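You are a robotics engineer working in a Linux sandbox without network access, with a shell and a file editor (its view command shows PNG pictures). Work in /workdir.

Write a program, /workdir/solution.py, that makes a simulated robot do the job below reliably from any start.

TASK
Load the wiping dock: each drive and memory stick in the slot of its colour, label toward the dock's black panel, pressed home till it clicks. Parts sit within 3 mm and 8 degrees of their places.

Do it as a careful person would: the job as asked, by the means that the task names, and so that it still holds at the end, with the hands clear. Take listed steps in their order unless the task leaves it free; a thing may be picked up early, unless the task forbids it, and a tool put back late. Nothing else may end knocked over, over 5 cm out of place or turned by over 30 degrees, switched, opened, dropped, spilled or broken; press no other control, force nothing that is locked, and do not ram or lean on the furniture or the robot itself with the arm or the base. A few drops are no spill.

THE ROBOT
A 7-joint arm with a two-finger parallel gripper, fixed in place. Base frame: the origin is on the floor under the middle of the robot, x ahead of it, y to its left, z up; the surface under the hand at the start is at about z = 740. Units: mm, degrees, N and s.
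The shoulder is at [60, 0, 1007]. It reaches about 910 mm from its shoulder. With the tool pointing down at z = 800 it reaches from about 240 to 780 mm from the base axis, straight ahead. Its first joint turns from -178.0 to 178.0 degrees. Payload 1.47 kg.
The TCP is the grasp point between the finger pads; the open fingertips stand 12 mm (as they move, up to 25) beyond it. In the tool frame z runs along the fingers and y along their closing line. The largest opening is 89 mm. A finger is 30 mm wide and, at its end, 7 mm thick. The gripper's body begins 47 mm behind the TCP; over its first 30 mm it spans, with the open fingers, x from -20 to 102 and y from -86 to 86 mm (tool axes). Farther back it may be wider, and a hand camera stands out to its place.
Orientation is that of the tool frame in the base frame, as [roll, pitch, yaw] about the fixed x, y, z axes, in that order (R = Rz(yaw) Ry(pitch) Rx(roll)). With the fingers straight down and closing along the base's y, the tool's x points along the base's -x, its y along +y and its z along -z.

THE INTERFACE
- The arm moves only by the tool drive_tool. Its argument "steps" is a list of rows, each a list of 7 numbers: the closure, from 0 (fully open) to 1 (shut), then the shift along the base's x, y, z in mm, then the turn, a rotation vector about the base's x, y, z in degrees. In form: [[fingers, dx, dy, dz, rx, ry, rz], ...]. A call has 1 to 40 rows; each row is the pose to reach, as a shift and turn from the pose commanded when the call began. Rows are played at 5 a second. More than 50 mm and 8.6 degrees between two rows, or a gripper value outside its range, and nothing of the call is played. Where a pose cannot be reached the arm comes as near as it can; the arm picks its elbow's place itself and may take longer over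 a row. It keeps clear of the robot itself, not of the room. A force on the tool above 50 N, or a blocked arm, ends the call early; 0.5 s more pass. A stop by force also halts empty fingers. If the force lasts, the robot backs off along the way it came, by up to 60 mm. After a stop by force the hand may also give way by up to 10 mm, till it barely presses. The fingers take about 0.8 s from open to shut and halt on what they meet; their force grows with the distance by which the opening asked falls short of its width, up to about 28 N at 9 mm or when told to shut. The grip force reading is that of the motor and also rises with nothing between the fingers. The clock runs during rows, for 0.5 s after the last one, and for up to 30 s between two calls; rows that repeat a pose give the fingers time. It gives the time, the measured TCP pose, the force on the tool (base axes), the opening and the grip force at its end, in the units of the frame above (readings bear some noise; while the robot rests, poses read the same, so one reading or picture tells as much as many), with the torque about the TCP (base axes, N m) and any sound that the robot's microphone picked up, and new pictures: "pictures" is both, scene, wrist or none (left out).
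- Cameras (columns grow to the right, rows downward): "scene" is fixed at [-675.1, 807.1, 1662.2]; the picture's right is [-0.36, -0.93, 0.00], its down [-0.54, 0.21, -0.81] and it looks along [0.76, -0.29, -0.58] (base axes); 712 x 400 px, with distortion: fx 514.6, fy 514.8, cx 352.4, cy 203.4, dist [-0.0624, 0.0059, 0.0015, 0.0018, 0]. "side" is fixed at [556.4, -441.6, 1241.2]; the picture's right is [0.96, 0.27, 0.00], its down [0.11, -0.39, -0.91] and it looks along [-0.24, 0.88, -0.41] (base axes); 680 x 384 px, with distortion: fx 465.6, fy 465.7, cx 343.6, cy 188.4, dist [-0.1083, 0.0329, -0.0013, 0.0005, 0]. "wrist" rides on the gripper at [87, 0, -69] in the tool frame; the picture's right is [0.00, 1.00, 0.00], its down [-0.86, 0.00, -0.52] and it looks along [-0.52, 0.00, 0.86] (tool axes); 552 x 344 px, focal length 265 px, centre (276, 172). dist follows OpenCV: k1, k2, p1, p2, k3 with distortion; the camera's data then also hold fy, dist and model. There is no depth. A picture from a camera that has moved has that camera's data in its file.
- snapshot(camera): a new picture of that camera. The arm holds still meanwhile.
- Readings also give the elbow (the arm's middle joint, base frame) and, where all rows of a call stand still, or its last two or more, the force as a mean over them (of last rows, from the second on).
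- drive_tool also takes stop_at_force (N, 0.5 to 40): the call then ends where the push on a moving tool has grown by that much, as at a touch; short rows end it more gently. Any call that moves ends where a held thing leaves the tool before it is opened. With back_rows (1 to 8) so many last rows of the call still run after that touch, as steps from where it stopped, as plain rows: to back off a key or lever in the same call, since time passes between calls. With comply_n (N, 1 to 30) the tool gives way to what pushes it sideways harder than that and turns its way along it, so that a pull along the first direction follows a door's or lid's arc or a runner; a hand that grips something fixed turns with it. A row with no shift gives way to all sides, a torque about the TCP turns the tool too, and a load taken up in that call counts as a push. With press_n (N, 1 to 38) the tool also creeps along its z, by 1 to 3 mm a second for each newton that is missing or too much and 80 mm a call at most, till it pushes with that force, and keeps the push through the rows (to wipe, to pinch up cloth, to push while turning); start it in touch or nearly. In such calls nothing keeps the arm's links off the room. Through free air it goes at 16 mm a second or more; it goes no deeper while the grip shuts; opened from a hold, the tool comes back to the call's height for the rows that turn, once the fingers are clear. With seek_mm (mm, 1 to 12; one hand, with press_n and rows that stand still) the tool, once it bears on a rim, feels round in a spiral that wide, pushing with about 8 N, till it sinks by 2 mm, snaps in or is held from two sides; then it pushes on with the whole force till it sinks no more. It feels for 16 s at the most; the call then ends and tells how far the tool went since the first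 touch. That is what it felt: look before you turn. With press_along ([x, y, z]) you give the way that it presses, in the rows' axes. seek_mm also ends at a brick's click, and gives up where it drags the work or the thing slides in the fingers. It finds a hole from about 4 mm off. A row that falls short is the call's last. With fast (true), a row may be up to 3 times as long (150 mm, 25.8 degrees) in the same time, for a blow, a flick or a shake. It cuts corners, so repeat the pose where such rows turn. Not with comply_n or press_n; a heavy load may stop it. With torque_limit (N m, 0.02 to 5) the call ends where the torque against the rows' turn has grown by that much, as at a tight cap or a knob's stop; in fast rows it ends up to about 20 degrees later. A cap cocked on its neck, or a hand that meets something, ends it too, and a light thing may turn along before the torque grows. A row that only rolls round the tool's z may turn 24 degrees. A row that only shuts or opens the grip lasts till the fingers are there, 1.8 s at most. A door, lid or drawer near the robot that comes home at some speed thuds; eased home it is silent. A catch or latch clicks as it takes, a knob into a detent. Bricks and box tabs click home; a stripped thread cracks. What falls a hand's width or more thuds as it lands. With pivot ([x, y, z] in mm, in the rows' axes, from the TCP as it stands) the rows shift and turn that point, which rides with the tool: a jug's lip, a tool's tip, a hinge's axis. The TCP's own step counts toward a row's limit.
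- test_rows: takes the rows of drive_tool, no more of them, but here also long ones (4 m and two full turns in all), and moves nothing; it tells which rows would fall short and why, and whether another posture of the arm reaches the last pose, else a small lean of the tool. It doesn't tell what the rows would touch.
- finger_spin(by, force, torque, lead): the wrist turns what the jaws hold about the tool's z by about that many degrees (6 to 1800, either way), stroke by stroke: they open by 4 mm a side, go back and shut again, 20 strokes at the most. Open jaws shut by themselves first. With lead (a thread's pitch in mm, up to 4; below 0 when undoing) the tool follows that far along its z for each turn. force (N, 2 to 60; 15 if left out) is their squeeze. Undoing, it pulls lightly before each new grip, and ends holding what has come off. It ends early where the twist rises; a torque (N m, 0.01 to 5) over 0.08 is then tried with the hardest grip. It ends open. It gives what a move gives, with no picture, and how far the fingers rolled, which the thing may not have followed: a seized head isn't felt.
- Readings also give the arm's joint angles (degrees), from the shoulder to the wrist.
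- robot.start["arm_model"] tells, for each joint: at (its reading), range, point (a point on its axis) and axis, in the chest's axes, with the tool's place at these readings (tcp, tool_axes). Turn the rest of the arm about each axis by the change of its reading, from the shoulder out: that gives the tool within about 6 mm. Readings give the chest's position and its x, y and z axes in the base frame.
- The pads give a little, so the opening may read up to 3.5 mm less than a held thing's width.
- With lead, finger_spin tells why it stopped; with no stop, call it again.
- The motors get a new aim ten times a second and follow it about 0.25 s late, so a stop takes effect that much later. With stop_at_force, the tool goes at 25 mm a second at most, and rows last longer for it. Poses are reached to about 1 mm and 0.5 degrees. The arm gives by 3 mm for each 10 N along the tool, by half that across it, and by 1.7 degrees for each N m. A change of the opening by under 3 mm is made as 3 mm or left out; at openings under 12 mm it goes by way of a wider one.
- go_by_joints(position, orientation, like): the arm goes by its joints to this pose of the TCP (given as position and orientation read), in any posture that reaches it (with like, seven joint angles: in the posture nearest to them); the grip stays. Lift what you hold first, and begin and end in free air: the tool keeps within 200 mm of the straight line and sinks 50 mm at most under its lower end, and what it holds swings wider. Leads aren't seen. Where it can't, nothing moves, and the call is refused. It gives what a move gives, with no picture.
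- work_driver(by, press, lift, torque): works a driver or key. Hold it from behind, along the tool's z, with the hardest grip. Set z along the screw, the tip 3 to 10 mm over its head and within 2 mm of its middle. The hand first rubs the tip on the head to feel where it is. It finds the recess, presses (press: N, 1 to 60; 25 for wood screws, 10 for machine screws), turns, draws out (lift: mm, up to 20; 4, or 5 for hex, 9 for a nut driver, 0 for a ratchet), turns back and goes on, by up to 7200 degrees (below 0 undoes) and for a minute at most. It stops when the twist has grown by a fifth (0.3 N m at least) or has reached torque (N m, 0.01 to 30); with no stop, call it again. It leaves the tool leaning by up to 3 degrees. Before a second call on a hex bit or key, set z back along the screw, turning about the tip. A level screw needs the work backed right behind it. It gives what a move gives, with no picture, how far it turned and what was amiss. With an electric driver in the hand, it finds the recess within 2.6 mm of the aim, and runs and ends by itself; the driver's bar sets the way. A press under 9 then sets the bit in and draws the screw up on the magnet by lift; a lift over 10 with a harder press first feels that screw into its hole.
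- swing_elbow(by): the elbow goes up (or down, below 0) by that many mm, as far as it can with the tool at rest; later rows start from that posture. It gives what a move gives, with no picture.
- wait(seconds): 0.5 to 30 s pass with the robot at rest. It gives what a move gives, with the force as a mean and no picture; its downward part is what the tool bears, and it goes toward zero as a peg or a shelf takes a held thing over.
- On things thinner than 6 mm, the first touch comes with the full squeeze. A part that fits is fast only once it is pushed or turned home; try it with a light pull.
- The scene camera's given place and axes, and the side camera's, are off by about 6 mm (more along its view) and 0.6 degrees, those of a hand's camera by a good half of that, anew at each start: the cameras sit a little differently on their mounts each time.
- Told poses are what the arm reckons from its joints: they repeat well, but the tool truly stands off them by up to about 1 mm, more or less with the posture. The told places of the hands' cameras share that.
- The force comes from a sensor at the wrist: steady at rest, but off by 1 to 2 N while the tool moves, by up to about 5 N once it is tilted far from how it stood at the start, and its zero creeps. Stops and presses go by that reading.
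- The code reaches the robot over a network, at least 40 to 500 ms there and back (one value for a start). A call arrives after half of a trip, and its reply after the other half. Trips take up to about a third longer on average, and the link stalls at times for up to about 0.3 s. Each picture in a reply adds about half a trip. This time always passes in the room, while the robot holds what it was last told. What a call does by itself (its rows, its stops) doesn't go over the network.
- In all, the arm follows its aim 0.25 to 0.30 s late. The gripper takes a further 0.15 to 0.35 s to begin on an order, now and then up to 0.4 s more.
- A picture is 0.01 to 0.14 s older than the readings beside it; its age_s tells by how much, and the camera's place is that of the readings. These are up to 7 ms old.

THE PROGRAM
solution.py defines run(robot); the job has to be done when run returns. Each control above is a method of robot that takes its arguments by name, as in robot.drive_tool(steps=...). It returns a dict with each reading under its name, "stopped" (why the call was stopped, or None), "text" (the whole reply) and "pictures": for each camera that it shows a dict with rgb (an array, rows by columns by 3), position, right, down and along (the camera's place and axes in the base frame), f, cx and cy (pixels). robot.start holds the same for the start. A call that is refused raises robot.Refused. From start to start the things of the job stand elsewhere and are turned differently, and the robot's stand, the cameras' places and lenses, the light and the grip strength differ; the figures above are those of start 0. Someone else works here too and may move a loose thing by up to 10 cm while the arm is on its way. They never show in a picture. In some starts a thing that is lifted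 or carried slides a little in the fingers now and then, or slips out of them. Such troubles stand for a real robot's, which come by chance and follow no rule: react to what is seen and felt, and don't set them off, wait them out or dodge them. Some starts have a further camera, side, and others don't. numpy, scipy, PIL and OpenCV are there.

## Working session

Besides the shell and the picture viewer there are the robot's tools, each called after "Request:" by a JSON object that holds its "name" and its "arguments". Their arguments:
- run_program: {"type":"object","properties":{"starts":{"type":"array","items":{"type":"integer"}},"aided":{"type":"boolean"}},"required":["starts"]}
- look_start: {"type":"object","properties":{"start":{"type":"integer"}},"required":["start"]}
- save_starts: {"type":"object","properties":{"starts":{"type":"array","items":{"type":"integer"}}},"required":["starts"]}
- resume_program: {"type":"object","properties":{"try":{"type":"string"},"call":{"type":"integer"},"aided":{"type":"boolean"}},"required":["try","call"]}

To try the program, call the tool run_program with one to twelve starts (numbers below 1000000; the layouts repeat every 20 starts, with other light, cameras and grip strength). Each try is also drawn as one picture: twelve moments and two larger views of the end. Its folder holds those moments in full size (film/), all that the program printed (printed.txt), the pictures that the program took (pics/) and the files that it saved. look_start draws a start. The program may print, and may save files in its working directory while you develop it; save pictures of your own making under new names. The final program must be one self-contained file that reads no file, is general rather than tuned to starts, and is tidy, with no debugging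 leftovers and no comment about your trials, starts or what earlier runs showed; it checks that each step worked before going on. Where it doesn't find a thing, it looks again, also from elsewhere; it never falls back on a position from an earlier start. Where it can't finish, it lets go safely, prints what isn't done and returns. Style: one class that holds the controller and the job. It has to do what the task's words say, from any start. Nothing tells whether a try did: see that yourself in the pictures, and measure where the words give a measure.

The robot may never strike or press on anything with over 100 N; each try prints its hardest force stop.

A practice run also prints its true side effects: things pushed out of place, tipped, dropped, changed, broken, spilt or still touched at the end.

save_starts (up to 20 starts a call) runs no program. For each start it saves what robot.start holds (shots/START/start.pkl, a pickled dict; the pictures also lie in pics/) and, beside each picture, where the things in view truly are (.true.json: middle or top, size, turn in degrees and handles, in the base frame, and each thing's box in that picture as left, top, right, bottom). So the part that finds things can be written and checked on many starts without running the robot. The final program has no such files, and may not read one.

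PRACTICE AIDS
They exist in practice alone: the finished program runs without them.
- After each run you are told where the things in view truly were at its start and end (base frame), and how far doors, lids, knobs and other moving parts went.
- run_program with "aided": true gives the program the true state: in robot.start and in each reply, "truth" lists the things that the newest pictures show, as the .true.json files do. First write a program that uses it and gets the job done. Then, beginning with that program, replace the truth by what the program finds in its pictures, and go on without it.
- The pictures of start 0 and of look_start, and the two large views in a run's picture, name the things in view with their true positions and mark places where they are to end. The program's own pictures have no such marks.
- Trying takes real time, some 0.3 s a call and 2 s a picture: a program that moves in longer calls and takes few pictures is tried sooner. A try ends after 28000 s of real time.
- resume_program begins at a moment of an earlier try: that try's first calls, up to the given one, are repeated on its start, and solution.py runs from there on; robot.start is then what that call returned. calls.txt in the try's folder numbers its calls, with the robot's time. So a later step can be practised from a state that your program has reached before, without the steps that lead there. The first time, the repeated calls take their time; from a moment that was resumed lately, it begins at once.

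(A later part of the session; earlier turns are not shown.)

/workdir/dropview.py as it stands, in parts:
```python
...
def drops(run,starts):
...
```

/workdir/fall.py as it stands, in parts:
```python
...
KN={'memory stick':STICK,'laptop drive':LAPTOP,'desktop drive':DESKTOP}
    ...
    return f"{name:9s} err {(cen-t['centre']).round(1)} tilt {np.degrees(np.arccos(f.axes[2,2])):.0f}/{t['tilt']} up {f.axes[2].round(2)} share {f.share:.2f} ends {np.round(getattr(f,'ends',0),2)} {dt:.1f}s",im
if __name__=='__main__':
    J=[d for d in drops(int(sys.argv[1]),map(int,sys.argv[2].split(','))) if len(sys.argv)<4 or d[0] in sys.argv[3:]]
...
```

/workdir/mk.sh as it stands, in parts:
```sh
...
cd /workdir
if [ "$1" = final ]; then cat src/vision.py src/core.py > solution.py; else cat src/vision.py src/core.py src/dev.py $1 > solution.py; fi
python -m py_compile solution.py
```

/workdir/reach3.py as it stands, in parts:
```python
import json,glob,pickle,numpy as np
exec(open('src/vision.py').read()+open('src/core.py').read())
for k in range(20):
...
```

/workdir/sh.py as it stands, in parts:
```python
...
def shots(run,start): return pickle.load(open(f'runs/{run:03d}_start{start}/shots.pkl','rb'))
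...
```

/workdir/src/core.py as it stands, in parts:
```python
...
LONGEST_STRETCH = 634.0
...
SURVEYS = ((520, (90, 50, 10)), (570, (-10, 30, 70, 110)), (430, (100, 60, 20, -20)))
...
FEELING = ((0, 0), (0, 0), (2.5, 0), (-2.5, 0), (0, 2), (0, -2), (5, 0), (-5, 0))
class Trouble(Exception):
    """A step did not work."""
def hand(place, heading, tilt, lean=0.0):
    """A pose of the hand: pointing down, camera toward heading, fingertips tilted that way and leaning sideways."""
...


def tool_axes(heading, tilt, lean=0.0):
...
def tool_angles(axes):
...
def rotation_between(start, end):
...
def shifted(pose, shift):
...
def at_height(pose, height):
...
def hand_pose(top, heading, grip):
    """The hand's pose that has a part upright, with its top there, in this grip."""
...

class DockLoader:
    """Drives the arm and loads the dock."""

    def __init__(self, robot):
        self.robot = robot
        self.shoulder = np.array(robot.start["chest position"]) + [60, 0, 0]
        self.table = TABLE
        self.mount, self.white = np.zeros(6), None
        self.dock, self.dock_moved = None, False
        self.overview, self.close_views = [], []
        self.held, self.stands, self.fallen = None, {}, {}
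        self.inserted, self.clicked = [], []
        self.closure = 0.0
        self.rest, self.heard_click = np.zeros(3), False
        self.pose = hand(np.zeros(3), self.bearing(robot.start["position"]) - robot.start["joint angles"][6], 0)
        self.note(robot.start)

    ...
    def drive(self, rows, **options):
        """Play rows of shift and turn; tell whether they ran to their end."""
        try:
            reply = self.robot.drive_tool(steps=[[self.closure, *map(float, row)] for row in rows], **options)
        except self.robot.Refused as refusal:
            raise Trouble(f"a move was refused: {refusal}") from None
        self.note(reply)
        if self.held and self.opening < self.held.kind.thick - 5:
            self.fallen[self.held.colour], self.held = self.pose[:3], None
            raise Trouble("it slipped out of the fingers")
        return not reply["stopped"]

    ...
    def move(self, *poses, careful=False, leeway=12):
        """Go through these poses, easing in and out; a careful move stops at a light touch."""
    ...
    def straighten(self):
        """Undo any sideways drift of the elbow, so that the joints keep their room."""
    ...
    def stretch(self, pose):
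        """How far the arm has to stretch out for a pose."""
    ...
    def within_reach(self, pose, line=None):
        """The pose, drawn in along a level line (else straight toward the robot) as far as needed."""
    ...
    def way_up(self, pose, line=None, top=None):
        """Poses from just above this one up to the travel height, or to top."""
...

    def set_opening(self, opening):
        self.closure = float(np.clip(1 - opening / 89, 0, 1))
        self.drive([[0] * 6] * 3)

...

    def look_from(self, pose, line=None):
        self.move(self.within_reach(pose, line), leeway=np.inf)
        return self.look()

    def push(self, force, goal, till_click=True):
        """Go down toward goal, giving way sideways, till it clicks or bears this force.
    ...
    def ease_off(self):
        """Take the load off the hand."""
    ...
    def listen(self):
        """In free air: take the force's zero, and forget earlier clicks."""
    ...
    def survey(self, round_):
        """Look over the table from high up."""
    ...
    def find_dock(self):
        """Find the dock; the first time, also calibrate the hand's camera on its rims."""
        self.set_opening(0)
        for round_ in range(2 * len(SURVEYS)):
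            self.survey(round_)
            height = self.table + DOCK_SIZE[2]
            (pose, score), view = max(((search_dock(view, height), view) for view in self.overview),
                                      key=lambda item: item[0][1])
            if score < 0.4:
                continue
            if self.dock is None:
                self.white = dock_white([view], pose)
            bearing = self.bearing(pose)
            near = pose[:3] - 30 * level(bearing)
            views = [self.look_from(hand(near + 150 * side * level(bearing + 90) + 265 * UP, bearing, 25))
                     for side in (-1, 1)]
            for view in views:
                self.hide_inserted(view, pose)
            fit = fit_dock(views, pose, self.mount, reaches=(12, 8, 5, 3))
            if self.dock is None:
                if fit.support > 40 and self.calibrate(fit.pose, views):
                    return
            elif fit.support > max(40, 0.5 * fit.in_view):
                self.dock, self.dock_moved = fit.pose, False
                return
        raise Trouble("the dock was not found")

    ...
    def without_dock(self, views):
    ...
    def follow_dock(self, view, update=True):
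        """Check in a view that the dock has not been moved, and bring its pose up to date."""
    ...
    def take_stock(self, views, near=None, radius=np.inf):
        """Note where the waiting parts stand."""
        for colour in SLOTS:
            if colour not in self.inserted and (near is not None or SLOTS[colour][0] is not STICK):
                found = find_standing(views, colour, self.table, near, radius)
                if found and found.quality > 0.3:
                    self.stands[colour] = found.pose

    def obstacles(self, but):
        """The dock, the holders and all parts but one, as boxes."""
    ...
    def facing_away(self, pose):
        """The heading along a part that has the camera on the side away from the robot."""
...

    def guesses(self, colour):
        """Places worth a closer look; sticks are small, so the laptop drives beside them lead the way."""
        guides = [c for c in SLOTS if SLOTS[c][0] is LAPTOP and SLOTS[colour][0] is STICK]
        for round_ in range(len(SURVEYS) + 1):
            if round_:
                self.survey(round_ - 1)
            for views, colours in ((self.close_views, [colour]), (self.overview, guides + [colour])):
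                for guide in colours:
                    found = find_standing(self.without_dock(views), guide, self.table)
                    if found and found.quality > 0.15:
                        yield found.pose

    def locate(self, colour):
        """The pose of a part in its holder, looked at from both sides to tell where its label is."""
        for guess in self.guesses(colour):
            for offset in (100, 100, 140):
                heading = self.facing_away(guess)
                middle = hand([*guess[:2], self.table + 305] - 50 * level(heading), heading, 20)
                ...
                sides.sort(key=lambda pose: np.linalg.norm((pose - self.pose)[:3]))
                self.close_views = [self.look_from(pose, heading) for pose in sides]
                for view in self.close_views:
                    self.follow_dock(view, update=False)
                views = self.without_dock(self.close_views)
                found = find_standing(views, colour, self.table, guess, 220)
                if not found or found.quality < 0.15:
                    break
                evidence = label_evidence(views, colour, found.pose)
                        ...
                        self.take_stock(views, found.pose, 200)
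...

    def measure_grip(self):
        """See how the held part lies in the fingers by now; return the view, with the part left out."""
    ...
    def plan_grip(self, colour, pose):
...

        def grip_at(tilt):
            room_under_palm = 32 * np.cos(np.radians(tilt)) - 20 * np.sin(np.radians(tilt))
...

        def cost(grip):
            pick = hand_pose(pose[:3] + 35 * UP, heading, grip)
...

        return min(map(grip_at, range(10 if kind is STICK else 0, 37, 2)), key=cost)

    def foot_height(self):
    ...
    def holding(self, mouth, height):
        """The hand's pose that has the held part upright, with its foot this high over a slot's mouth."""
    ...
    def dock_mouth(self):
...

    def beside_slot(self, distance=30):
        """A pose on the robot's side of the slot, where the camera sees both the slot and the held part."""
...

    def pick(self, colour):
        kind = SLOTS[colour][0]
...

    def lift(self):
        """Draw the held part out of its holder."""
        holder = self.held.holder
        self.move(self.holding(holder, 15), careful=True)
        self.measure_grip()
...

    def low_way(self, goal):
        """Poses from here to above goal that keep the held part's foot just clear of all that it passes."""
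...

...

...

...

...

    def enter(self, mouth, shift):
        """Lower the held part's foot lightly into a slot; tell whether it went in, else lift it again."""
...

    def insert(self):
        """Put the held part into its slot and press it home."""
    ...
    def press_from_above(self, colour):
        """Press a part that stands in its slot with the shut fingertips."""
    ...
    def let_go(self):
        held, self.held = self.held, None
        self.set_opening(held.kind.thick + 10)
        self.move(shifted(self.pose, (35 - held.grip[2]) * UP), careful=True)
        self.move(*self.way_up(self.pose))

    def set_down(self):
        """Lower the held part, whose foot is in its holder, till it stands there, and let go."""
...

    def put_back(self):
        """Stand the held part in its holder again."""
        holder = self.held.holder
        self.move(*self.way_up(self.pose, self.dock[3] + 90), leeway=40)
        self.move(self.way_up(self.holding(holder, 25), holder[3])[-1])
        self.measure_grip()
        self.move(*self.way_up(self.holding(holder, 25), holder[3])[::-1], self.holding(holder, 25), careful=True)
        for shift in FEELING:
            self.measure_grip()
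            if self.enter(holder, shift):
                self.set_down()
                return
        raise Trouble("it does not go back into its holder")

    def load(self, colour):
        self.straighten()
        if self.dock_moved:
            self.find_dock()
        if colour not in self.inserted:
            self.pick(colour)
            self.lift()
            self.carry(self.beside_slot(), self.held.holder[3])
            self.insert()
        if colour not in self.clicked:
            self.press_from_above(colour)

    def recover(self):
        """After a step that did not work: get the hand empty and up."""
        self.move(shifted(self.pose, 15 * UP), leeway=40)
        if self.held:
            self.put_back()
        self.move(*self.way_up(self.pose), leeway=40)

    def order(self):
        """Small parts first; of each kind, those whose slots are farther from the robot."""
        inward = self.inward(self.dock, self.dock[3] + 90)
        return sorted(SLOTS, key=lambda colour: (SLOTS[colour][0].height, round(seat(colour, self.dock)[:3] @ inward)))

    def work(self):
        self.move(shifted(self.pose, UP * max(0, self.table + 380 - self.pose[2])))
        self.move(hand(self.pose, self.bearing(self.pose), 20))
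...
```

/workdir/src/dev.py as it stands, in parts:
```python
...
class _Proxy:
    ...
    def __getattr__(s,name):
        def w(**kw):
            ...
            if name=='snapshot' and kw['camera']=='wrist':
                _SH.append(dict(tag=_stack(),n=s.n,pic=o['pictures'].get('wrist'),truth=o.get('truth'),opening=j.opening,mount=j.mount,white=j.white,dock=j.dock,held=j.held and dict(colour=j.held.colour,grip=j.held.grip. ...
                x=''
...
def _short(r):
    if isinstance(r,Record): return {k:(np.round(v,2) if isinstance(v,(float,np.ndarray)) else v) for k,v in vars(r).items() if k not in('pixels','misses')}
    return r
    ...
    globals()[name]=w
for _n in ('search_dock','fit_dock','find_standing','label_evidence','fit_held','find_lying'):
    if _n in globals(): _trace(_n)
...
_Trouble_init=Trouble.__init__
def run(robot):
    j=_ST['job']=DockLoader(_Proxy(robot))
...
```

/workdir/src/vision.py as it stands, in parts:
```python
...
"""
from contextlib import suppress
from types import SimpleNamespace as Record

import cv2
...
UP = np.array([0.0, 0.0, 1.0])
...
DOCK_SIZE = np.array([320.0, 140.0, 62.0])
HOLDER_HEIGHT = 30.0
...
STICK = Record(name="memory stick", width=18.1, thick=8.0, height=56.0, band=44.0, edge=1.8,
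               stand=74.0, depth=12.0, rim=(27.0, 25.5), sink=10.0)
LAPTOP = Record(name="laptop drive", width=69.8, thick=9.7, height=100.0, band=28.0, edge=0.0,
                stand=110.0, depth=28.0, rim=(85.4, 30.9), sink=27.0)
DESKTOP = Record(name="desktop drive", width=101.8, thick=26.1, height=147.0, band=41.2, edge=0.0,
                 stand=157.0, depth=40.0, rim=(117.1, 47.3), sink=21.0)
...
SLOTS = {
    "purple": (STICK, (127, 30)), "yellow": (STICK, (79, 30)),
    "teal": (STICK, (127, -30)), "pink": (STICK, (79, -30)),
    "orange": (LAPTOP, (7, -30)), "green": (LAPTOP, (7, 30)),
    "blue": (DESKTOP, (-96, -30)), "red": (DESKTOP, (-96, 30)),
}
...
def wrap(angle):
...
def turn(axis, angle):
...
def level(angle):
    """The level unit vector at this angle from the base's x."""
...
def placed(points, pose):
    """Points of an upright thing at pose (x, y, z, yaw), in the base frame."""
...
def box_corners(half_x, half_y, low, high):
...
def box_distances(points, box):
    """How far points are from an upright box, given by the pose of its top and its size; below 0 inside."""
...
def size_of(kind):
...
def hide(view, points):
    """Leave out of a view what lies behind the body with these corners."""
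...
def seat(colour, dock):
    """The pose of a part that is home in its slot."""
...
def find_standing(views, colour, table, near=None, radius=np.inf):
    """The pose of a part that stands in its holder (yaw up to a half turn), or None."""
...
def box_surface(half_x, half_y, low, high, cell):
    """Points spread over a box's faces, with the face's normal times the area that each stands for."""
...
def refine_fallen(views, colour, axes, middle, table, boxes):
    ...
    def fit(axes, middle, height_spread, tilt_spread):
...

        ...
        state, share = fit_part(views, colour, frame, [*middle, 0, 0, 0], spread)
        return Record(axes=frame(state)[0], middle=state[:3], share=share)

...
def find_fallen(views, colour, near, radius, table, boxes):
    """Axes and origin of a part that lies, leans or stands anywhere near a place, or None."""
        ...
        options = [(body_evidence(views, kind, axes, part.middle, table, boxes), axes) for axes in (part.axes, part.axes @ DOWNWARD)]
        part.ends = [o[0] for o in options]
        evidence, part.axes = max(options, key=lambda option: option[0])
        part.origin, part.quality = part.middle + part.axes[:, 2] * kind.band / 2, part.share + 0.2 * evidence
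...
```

View /workdir/pics/a.png

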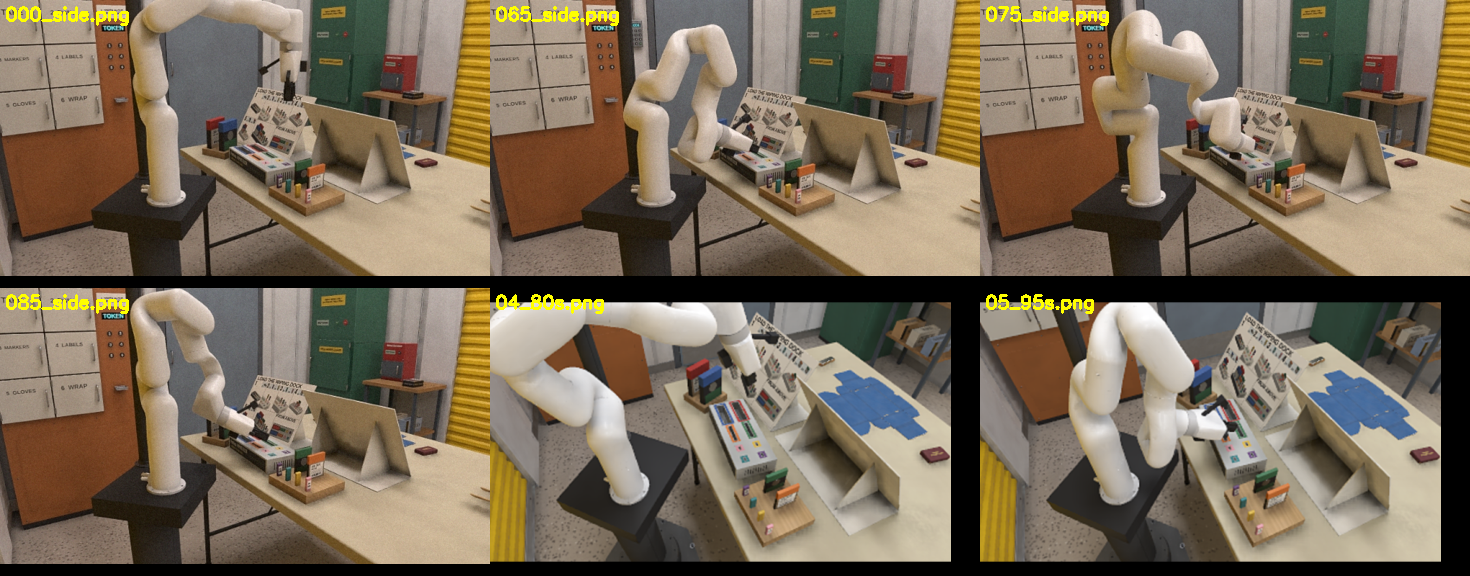

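```bash
cd /workdir && python - <<'E'
s=open('src/core.py').read()
def rep(a,b,n=1):
    global s
    assert s.count(a)==n,(a,s.count(a))
    s=s.replace(a,b)
def between(a,b,new):
    global s
    i=s.index(a); j=s.index(b,i); s=s[:i]+new+s[j:]

rep('''class DockLoader:
''','''def fingertip(opening):
    """How far the fingertips stand beyond the TCP."""
    return 25.7 - 13 * ((opening - 16) / 73) ** 2


def hand_spheres(opening):
    """Centres (tool frame) and radii of spheres that make up the hand."""
    tip = fingertip(opening)
    spheres = [(0, y, -69, 26) for y in (-36, -12, 12, 36)] + [(0, y, -120, 43) for y in (-18, 18)]
    spheres += [(0, 0, z, 50) for z in (-170, -210, -250)] + [(90, 0, -80, 26), (58, 0, -110, 15), (-46, 0, -104, 29)]
    finger = [(tip - 1, 1, 1), (tip - 1, 8, 1), (tip - 10, 6, 6), (tip - 20, 8, 8), (tip - 33, 11, 11),
              (tip - 48, 20, 14), (tip - 65, 29, 15), (-70, 29, 15)]
    spheres += [(x * (15.5 - radius), side * (opening / 2 + out), z, radius)
                for z, out, radius in finger for side in (-1, 1) for x in (-1, -0.5, 0, 0.5, 1)]
    return np.array(spheres)[:, :3], np.array(spheres)[:, 3]


def carried_along(pose, start, end):
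    """Where the hand is once the part that it holds has gone from one pose to another."""
    change = end.axes @ start.axes.T
    return hand(end.origin + change @ (pose[:3] - start.origin), *tool_angles(change @ tool_axes(*pose[3:])))


class DockLoader:
''')
rep('''self.opening < self.held.kind.thick - 5:''','''self.opening < self.held.span - 5:''')
rep('''    def look_from(self, pose, line=None):
        self.move(self.within_reach(pose, line), leeway=np.inf)
''','''    def look_from(self, pose, line=None, careful=False):
        self.move(self.within_reach(pose, line), careful=careful, leeway=np.inf)
''')
rep('''    def set_opening(self, opening):''','''    def can_reach(self, *poses):
        rows = [[self.closure, *(pose - self.pose)[:3].tolist(), *rotation_between(self.axes, tool_axes(*pose[3:])).tolist()]
                for pose in poses]
        return "fall short" not in self.robot.test_rows(steps=rows)["text"]

    def set_opening(self, opening):''')
rep('''        """Note where the waiting parts stand."""
        for colour in SLOTS:
            if colour not in self.inserted and (near is not None or SLOTS[colour][0] is not STICK):
''','''        """Note where the waiting parts stand; sticks are too small to be trusted from afar."""
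        for colour in SLOTS:
            if colour not in [*self.inserted, *self.fallen] and (near is not None or SLOTS[colour][0] is not STICK):
''')
between('    def guesses(self','    def locate(self','''    def guesses(self, colour):
        """Places worth a closer look; sticks are small, so the laptop drives beside them lead the way."""
        guides = [c for c in SLOTS if SLOTS[c][0] is LAPTOP and SLOTS[colour][0] is STICK]
        yield from [self.stands[guide] for guide in [colour, *guides] if guide in self.stands][:2]
        for round_ in range(len(SURVEYS)):
            self.survey(round_)
            views = self.without_dock(self.overview)
            for guide in [*guides, colour]:
                found = find_standing(views, guide, self.table, self.dock, 520)
                if found and found.quality > 0.25 and self.within_area(found.pose):
                    yield found.pose

    def within_area(self, place):
        return 300 < np.linalg.norm((place[:3] - self.shoulder)[:2]) < 860

''')
rep('''                self.close_views = [self.look_from(pose, heading) for pose in sides]
                for view in self.close_views:
                    self.follow_dock(view, update=False)
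                views = self.without_dock(self.close_views)
                found = find_standing(views, colour, self.table, guess, 220)
                if not found or found.quality < 0.15:
''','''                views = [self.look_from(pose, heading) for pose in sides]
                for view in views:
                    self.follow_dock(view, update=False)
                views = self.without_dock(views)
                found = find_standing(views, colour, self.table, guess, 220)
                if not found or found.quality < 0.15 or not self.within_area(found.pose):
''')
rep('''        self.overview, self.close_views = [], []
''','''        self.overview = []
''')
rep('''        self.close_views = []
''','')
between('    def beside_slot(self','    def pick(self','''    def beside_slot(self):
        """A pose to one side of the slot, where the camera sees both the slot and the held part."""
        kind, inward = self.held.kind, self.inward(self.dock, self.dock[3] + 90)
        for distance in (30, -30, -20, -10):
            pose = shifted(self.holding(self.dock_mouth(), 25), distance * inward)
            if self.stretch(pose) <= LONGEST_STRETCH and self.highest_near(pose, kind.thick / 2 + 10) <= self.dock[2]:
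                return pose
        return self.holding(self.dock_mouth(), 25)

    def take(self, colour, span, **grip):
        """Shut the fingers on a part that is this thick between them."""
        self.set_opening(0)
        if not span - 4 < self.opening < span + 3:
            self.set_opening(span + 12)
            raise Trouble("the fingers missed it")
        self.held = Record(colour=colour, kind=SLOTS[colour][0], span=span, **grip)

''')
between('''        self.set_opening(0)
        if not kind.thick - 4''','    def lift(self)','''        self.stands[colour] = pose
        self.take(colour, kind.thick, grip=grip, taken=grip, flip=heading - pose[3])

    def holder_mouth(self):
        return at_height(self.stands[self.held.colour], self.table + HOLDER_HEIGHT)

''')
rep('''        holder = self.held.holder
        self.move(self.holding(holder, 15), careful=True)''','''        holder = self.holder_mouth()
        self.move(self.holding(holder, 15), careful=True)''')
between('    def low_way(self','    def enter(self','''    def highest_near(self, pose, distance):
        """The highest top within a distance of the held part's middle line, with the hand at this pose."""
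        line = np.linspace((-0.5, 0, 0), (0.5, 0, 0), 7) * self.held.kind.width - [self.held.grip[0], 0, 0]
        return max([self.dock[2]] + [box[0][2] for box in self.obstacles(self.held.colour)
                                     if box_distances(placed(line, at_height(pose, box[0][2])), box).min() < distance])

    def low_way(self, goal):
        """Poses from here to above goal that keep the held part's foot just clear of all that it passes."""
        shares = np.linspace(0, 1, int(np.linalg.norm((goal - self.pose)[:2]) / 15) + 3)
        heading = self.bearing(goal) + wrap(goal[3] - self.bearing(goal))

        def way_turning_at(share):
            way = self.pose + shares[:, None] * (goal - self.pose)
            way[:, 3] = np.interp(shares, [share, share + 0.3], [self.pose[3], heading])
            for _ in range(2):
                way = np.array([self.within_reach(pose) for pose in way])
                tops = [self.highest_near(pose, self.held.kind.thick / 2 + 25) for pose in way]
                way[:, 2] = np.maximum.accumulate(tops[::-1])[::-1] + 25 + self.pose[2] - self.foot_height()
            return way

        return min(map(way_turning_at, (0, 0.15, 0.3, 0.5, 0.7)), key=lambda way: way[:, 2].sum())

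    def carry(self, goal, line=None):
        """Bring the held part to the pose that goal() gives, low and guarded, with a look at the dock on the way."""
        way = self.low_way(goal())
        self.move(*self.way_up(self.pose, line, way[0, 2]), *way[1:len(way) // 2], careful=True)
        view = self.measure_grip()
        if not self.dock_moved:
            self.follow_dock(view, update=False)
        way = self.low_way(goal())
        self.move(*self.way_up(self.pose, None, way[0, 2]), *way[1:], goal(), careful=True)

''')
rep('''        self.set_opening(held.kind.thick + 10)
        self.move(shifted(self.pose, (35 - held.grip[2]) * UP), careful=True)
''','''        self.set_opening(held.span + 10)
        self.move(shifted(self.pose, 60 * UP), careful=True, leeway=40)
''')
between('    def put_back(self)','def run(robot)','''    def put_back(self):
        """Stand the held part in its holder again."""
        self.carry(lambda: self.holding(self.holder_mouth(), 25), self.dock[3] + 90)
        for shift in FEELING:
            self.measure_grip()
            if self.enter(self.holder_mouth(), shift):
                self.set_down()
                return
        raise Trouble("it does not go back into its holder")

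    def put_down(self):
        """Lower the held part straight onto whatever is under it, and let go."""
        self.listen()
        for _ in range(3):
            if not self.drive(np.outer(range(1, 26), [0, 0, -4, 0, 0, 0]), stop_at_force=3):
                break
        self.ease_off()
        self.fallen[self.held.colour] = self.pose[:3]
        self.let_go()

    # ------------------------------------------------------------ a part that has fallen

    def look_for_fallen(self, colour):
        """Axes and origin of a fallen part, from views all round the place where it was lost."""
        kind, place = SLOTS[colour][0], self.fallen[colour]
        rim = box_corners(kind.rim[0] / 2 + 1.5, kind.rim[1] / 2 + 1.5, 0, 0) + [*SLOTS[colour][1], 0]
        height = self.table + max(230, DOCK_SIZE[2] + kind.height + 70)
        self.set_opening(89)
        for rise, radius in ((0, 100 + kind.height), (90, 350), (0, 100)):
            bearing = self.bearing(place)
            stops = [hand([*place[:2], height + rise] + out * level(bearing) + aside * level(bearing + 90), bearing, tilt)
                     for out, aside, tilt in ((-10, 0, 20), (-50, 110, 31), (-150, 0, 40), (-50, -110, 31))]
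            self.move(self.way_up(stops[0])[-1], leeway=np.inf)
            views = [self.look_from(pose, careful=True) for pose in stops]
            self.move(*self.way_up(self.pose), leeway=40)
            for view in views:
                self.follow_dock(view, update=False)
                hide(view, placed(rim, self.dock))
            part = find_fallen(views, colour, place, radius, self.table, self.obstacles(colour, standing=False))
            if part and self.within_area(part.middle):
                if not rise and np.linalg.norm((part.middle - place)[:2]) < 60:
                    return part
                place = self.fallen[colour] = part.middle
        raise Trouble("it was not found where it fell")

    def hand_room(self, pose, opening, boxes, shifts=np.zeros((1, 3)), part=None):
        """How far the hand is from the table, these boxes and a loose part, for each shift from a pose."""
        centres, radii = hand_spheres(opening)
        centres = centres @ tool_axes(*pose[3:]).T + pose[:3] + shifts[:, None]
        gaps = [centres[..., 2] - self.table] + [box_distances(centres, box) for box in boxes]
        if part:
            gaps.append(box_distances((centres - part.origin) @ part.axes, (np.zeros(4), part.size)) - 2)
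        return (np.min(gaps, axis=0) - radii).min(axis=1)

    def comfortable(self, pose):
        return abs(wrap(pose[3] - self.bearing(pose))) < 160 and abs(pose[5]) < 40 and self.stretch(pose) <= LONGEST_STRETCH

    def grips_from_top(self, colour, part):
        """The usual grips that are free to take on a fallen part, the best first."""
        kind, boxes = SLOTS[colour][0], self.obstacles(colour)
        for tilt in sorted(range(0, 37, 4), key=lambda tilt: abs(tilt - 14)):
            for flip in (0, 180):
                grip = grip_at(kind, tilt)
                pose = carried_along(hand_pose(np.zeros(3), flip, grip), Record(axes=np.eye(3), origin=np.zeros(3)), part)
                stand = self.stands[colour]
                home = hand_pose(stand[:3] + 35 * UP, self.facing_away(stand), grip)
                way_in = np.outer(range(0, 60, 5), way_out(pose))
                if (self.comfortable(pose) and self.comfortable(shifted(pose, way_in[-1])) and self.comfortable(home)
                        and self.hand_room(pose, kind.thick + 12, boxes, way_in, part).min() > 0):
                    yield Record(pose=pose, span=kind.thick, grip=grip)

    def other_grips(self, colour, part):
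        """All other free grips on a fallen part; those that can stand it up come first, then the firmest."""
        boxes, grips = self.obstacles(colour), []
        centre = part.origin - part.axes[:, 2] * part.size[2] / 2
        for closing, span in zip(np.vstack([part.axes.T, -part.axes.T]), np.tile(part.size, 2)):
            heading, lean = np.degrees([np.arctan2(closing[0], -closing[1]), np.arcsin(np.clip(-closing[2], -1, 1))])
            for tilt, offset in product(range(-30, 41, 5), (0, -0.15, 0.15, -0.3, 0.3)):
                pose = hand(centre + offset * part.size[2] * level(heading), heading, tilt, lean)
                if span > 76 or not self.comfortable(shifted(pose, 40 * UP)):
                    continue
                way_in = np.outer(range(120), way_out(pose))
                blocked = np.flatnonzero(self.hand_room(pose, span + 12, boxes, way_in, part) < 0)
                pose = shifted(pose, (blocked.max(initial=-1) + 1) * way_out(pose))
                pad = np.array([(x, 0, z) for x in range(-14, 15, 2) for z in np.arange(fingertip(span) - 1, -8, -2)])
                pad = pad @ tool_axes(*pose[3:]).T + pose[:3] - centre
                pad = pad[(abs(pad @ part.axes) < part.size / 2).all(axis=1)]
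                if len(pad) * 4 < 0.02 * part.size[0] * part.size[2] and len(pad) < 12 or len(pad) < 10:
                    continue
                _, upright_tilt, upright_lean = tool_angles(part.axes.T @ tool_axes(*pose[3:]))
                stands_up = abs(upright_lean) < 5 and -25 <= upright_tilt <= 66
                lever = np.linalg.norm(pad.mean(axis=0)) * part.size.prod() / size_of(LAPTOP).prod()
                grips.append(Record(pose=pose, span=span, stands_up=stands_up,
                                    cost=(10 + lever) / np.sqrt(len(pad)) + 0.02 * abs(lean) + 0.005 * abs(tilt)))
        return sorted(grips, key=lambda grip: (not grip.stands_up, grip.cost))

    def placings(self, colour, part, grip):
        """Poses of the hand that stand a part on a free place of the dock or, failing that, lay it there."""
        boxes, options = self.obstacles(colour), []
        outline = box_surface(*part.size[:2] / 2, -part.size[2], 0, 12)[0]
        rests = [np.eye(3)] if grip.stands_up else [turn(axis, angle) for axis in "xy" for angle in (-90, 90)]
        for rest, along, yaw in product(rests, (-96, -66, -36, 7, 55, 103), range(0, 360, 10)):
            axes = turn("z", self.dock[3] + yaw) @ rest
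            centre = placed([along, 0, abs(axes[2]) @ part.size / 2], self.dock)
            goal = Record(axes=axes, origin=centre + axes[:, 2] * part.size[2] / 2, size=part.size)
            pose = carried_along(grip.pose, part, goal)
            swing = abs(wrap(pose[3] - self.bearing(pose)))
            if not self.comfortable(shifted(pose, 60 * UP)) or abs(pose[5]) > 5 or not -35 < pose[4] < (67 if swing < 40 else 42):
                continue
            around = min(box_distances(outline @ axes.T + goal.origin, box).min() for box in boxes[1:])
            room = self.hand_room(shifted(pose, (0 if grip.stands_up else 12) * UP), grip.span + 10, boxes)[0]
            if around > 15 and room > 0:
                options.append((0.2 * swing + 0.1 * abs(along) - min(around, 60), pose, goal))
        for _, pose, goal in sorted(options, key=lambda option: option[0])[:40]:
            if (grip.stands_up or any(other.stands_up for other in self.other_grips(colour, goal))) and self.can_reach(
                    at_height(pose, self.table + 250), pose):
                yield pose

    def grasp(self, colour, grip, **held):
        """Take a fallen part, with the fingertips just off the surface that it lies on, and lift it clear."""
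        above = shifted(grip.pose, 45 * way_out(grip.pose))
        way = self.way_up(above)[::-1]
        self.move(hand(way[0], way[0][3], 10), leeway=40)
        self.set_opening(grip.span + 12)
        self.move(way[0])
        self.move(*way[1:], above, shifted(grip.pose, 5 * way_out(grip.pose)), careful=True)
        self.listen()
        self.push(3, shifted(grip.pose, -2 * UP), till_click=False)
        if self.pose[2] > grip.pose[2] + 4:
            raise Trouble("the fingers do not get round it")
        self.move(shifted(self.pose, (1 + fingertip(grip.span) - fingertip(grip.span + 12)) * UP))
        self.take(colour, grip.span, **held)
        taken_at = self.pose
        self.move(shifted(self.pose, 45 * way_out(self.pose)), careful=True)
        return taken_at

    def retrieve(self, colour):
        """Get a fallen part back into its holder; one that lies is first stood up on the dock."""
        kind, stand = SLOTS[colour][0], self.stands[colour]
        for _ in range(5):
            self.straighten()
            part = self.look_for_fallen(colour)
            if stands_at(part, kind, stand, 4):
                break
            if stands_at(part, kind, seat(colour, self.dock), kind.depth - 3):
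                self.inserted.append(colour)
                break
            for grip in islice(self.grips_from_top(colour, part), 1):
                self.grasp(colour, grip, grip=grip.grip, taken=grip.grip, flip=self.facing_away(stand) - stand[3])
                self.move(*self.way_up(self.pose, top=self.table + 180 + kind.height), careful=True)
                self.move(self.within_reach(hand(self.pose, self.pose[3], grip.grip[3])))
                del self.fallen[colour]
                self.put_back()
                return
            plans = ((grip, pose) for grip in self.other_grips(colour, part)[:12] for pose in self.placings(colour, part, grip))
            grip, goal = next(plans, (None, None))
            if grip is None:
                raise Trouble("it lies where the fingers cannot take it")
            self.grasp(colour, grip, grip=None)
            self.move(*self.way_up(self.pose, top=self.table + 250), careful=True)
            above = self.within_reach(at_height(goal, self.table + 250))
            self.move(self.within_reach(hand(above, above[3], min(above[4], 20))), above, leeway=30)
            self.move(shifted(goal, 12 * UP), careful=True)
            self.listen()
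            self.push(3, shifted(goal, -12 * UP), till_click=False)
            self.ease_off()
            self.fallen[colour] = self.pose[:3]
            self.let_go()
        else:
            raise Trouble("it does not stay upright")
        del self.fallen[colour]

    # ------------------------------------------------------------ the whole job

    def load(self, colour):
        self.straighten()
        if self.dock_moved:
            self.find_dock()
        if colour in self.fallen:
            self.retrieve(colour)
        if colour not in self.inserted:
            self.pick(colour)
            self.lift()
            self.carry(self.beside_slot, self.stands[colour][3])
            self.insert()
        if colour not in self.clicked:
            self.press_from_above(colour)

    def recover(self):
        """After a step that did not work: get the hand empty and up."""
        with suppress(Trouble):
            self.move(shifted(self.pose, 15 * UP), leeway=40)
            if self.held and self.held.grip is not None:
                self.put_back()
        with suppress(Trouble):
            if self.held:
                self.put_down()
        self.move(*self.way_up(self.pose), leeway=np.inf)

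    def order(self):
        """Small parts first, far row first; then the desktop drives, the one nearer to the dock first."""
        inward = self.inward(self.dock, self.dock[3] + 90)
        small = [colour for colour in SLOTS if SLOTS[colour][0] is not DESKTOP]
        small.sort(key=lambda colour: (SLOTS[colour][0].height, round(seat(colour, self.dock)[:3] @ inward)))
        large = [colour for colour in SLOTS if colour not in small]
        large.sort(key=lambda colour: np.linalg.norm((self.stands.get(colour, self.dock) - self.dock)[:2]))
        return small, large

    def work(self):
        self.move(shifted(self.pose, UP * max(0, self.table + 380 - self.pose[2])))
        self.move(hand(self.pose, self.bearing(self.pose), 20))
        self.find_dock()
        self.take_stock(self.without_dock(self.overview))
        for group in self.order():
            for _, colour, _ in product(range(2), group, range(3)):
                if colour not in self.clicked:
                    try:
                        self.load(colour)
                    except Trouble as trouble:
                        print(f"{colour}: {trouble}")
                        self.recover()

    def run(self):
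        try:
            self.work()
        except Trouble as trouble:
            print(f"Stopping: {trouble}")
        missing = [f"{colour} {SLOTS[colour][0].name}" for colour in SLOTS if colour not in self.clicked]
        print("Not done: " + ", ".join(missing) if missing else "All eight parts clicked home.")


''')
between('        def grip_at(tilt):','        def cost(grip):','')
rep('''min(map(grip_at, range(10 if kind is STICK else 0, 37, 2)), key=cost)''','''min((grip_at(kind, tilt) for tilt in range(10 if kind is STICK else 0, 37, 2)), key=cost)''')
rep('''def fingertip(opening):''','''def grip_at(kind, tilt):
    """The usual grip: across a part's thickness, from its top, as deep as the palm allows."""
    room_under_palm = 32 * np.cos(np.radians(tilt)) - 20 * np.sin(np.radians(tilt))
    return np.array([0, 0, -min(kind.sink, room_under_palm), tilt])


def way_out(pose):
    """The most upward direction in which the open fingers slide off what is between them."""
    return tool_axes(pose[3], 0, pose[5]) @ -UP


def stands_at(part, kind, pose, rise):
    """Whether a part stands at a pose, or up to rise above it."""
    offset = part.middle + kind.band / 2 * UP - pose[:3]
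    return (abs(part.axes[2, 2]) > 0.98 and abs(part.axes[:, 0] @ level(pose[3])) > 0.95
            and np.linalg.norm(offset[:2]) < 6 and -4 < offset[2] < rise)


def fingertip(opening):''')
rep('self.obstacles(colour, standing=False)','self.obstacles(colour)')
rep("len(pad) * 4 < 0.02 * part.size[0] * part.size[2] and len(pad) < 12 or len(pad) < 10","len(pad) < 10")
open('src/core.py','w').write(s)
v=open('src/vision.py').read()
v=v.replace('from contextlib import suppress\n','from contextlib import suppress\nfrom itertools import islice, product\n')
v=v.replace("        part.ends = [o[0] for o in options]\n","")
v=v.replace("middle=state[:3], share=share)","middle=state[:3], size=size_of(kind), share=share)")
open('src/vision.py','w').write(v)
d=open('src/dev.py').read()
d=d.replace("'find_lying'","'find_fallen'").replace("grip=j.held.grip.copy(),taken=j.held.taken.copy(),flip=j.held.flip)","grip=j.held.grip.copy(),taken=j.held.taken.copy(),flip=j.held.flip),stands=dict(j.stands),fallen=dict(j.fallen)")
d=d.replace("held=j.held and dict(","held=j.held and j.held.grip is not None and dict(")
d=d.replace("if k not in('pixels','misses')}","if k not in('size','mount','origin')}")
open('src/dev.py','w').write(d)
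E
cat > plan.py <<'E'
# offline: plan the retrieval for the recorded drops
from fall import *
exec(open('src/core.py').read())
def job_for(ss,c,P,st):
    j=DockLoader(Record(start=pickle.load(open(f'shots/{st}/start.pkl','rb')))); j.dock=ss[0]['dock']; j.table=j.dock[2]-62; j.inserted=ss[0]['loaded']; j.can_reach=lambda *a:True
    T=[]
    for f in glob.glob(f'shots/{st}/pics/*.true.json'):
        x=json.load(open(f)); x=x if isinstance(x,list) else x['things']
        T+=[t for t in x if not any(t['centre']==u['centre'] for u in T)]
    T=[t for t in json.load(open(f'shots/{st}/pics/000_scene.true.json'))['things' if 0 else slice(None)] if t['name'] in KN] if 0 else T
    for col,(k,_) in SLOTS.items():
        f=find_standing(j.without_dock([view(s) for s in shots(10,st) if s['tag'].endswith(('locate','survey'))][:7]),col,j.table,j.dock,450)
        if f: j.stands[col]=f.pose
    j.fallen={c:P}; return j
def test2(a):
    name,c,P,foot,ss=a; st=int(name.replace(c,'')); j=job_for(ss,c,P,st); k=SLOTS[c][0]; V=[view(s) for s in ss]
    for v in V: hide(v,placed(box_corners(k.rim[0]/2+1.5,k.rim[1]/2+1.5,0,0)+[*SLOTS[c][1],0],j.dock))
    part=find_fallen(V,c,P,100+k.height,j.table,j.obstacles(c))
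    if not part: return name+' none'
    if stands_at(part,k,j.stands[c],4): return name+' in holder'
    t=time.time()
    for g in j.grips_from_top(c,part): return f'{name} top {g.pose.round()} {g.grip[3]}'
    G=j.other_grips(c,part)
    for g in G[:12]:
        for p in j.placings(c,part,g): return f'{name} {len(G)} grips {"stand" if g.stands_up else "lay"} span {g.span} cost {g.cost:.1f} {g.pose.round()} -> {p.round()} {time.time()-t:.1f}s'
    return f'{name} {len(G)} grips, no plan {time.time()-t:.1f}s'
if __name__=='__main__':
    J=[d for d in drops(int(sys.argv[1]),map(int,sys.argv[2].split(','))) if len(sys.argv)<4 or d[0] in sys.argv[3:]]
    for r in Pool(2).map(test2,J): print(r.replace('. ',' ').replace('  ',' '))
E
OMP_NUM_THREADS=1 python plan.py 10 0,1,4,5,14 2>&1 | tail -30
```

```text
<string>:27: RuntimeWarning: invalid value encountered in arcsin
<string>:27: RuntimeWarning: invalid value encountered in arcsin
0pink 57 grips stand span 18.1 cost 2.4 [457 198 805 98 -5 -35.] -> [321 458 832 62 53  0.] 2.3s
0yellow 97 grips stand span 18.1 cost 2.4 [415 266 770 -61 -25  0.] -> [318 452 830 62 65 -0.] 2.3s
0orange top [571 205 836 29 35 -6.] 36.0
0blue top [ 169 618 895 -136  12  0.] 12.0
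0red in holder
1yellow 65 grips stand span 18.1 cost 2.4 [450 225 800 164 -25 -0.] -> [279 478 830 63 65  0.] 3.1s
1pink 226 grips stand span 8.0 cost 1.2 [ 386 244 771 -123 -25  -0.] -> [281 483 839 62 65 -0.] 2.8s
1green top [434 355 814 129 12 -0.] 12.0
1orange 235 grips stand span 69.8 cost 2.1 [470 317 825 157 -5  0.] -> [298 515 857 62 -5  0.] 3.1s
1red top [174 610 928 139 12 -0.] 12.0
1blue 10 grips lay span 26.1 cost 19.3 [-10 771 862 132 25  2.] -> [310 539 891 62 -0  0.] 1.3s
4pink 67 grips lay span 56.0 cost 1.7 [448 225 760 -70  0  0.] -> [341 400 822 56 -0 -0.] 4.5s
4yellow top [557 150 816 16 12  0.] 12.0
4orange top [412 364 828 -44 64  0.] 4.0
4green top [567 233 843 44 12  0.] 12.0
4red 137 grips, no plan 2.2s
5yellow 28 grips lay span 56.0 cost 1.7 [458 50 790 146  0  0.] -> [327 316 822 49 -0 -0.] 5.5s
5pink 0 grips, no plan 2.9s
5green 58 grips stand span 69.8 cost 3.7 [ 342 255 823 -177 -25  0.] -> [316 303 867 49 65  0.] 1.5s
5orange top [349 231 884 37 12 -0.] 12.0
5red top [240 410 928 -2 12  0.] 12.0
14yellow 3 grips lay span 56.0 cost 2.0 [491 219 763 154  5  0.] -> [347 337 825 44  5 -0.] 5.2s
14pink 133 grips stand span 8.0 cost 1.2 [375 232 833 141 -25  0.] -> [339 328 839 44 65  0.] 2.2s
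14orange top [360 268 875 16 12  0.] 12.0
14red 0 grips, no plan 0.0s
14blue 9 grips, no plan 1.2s
```

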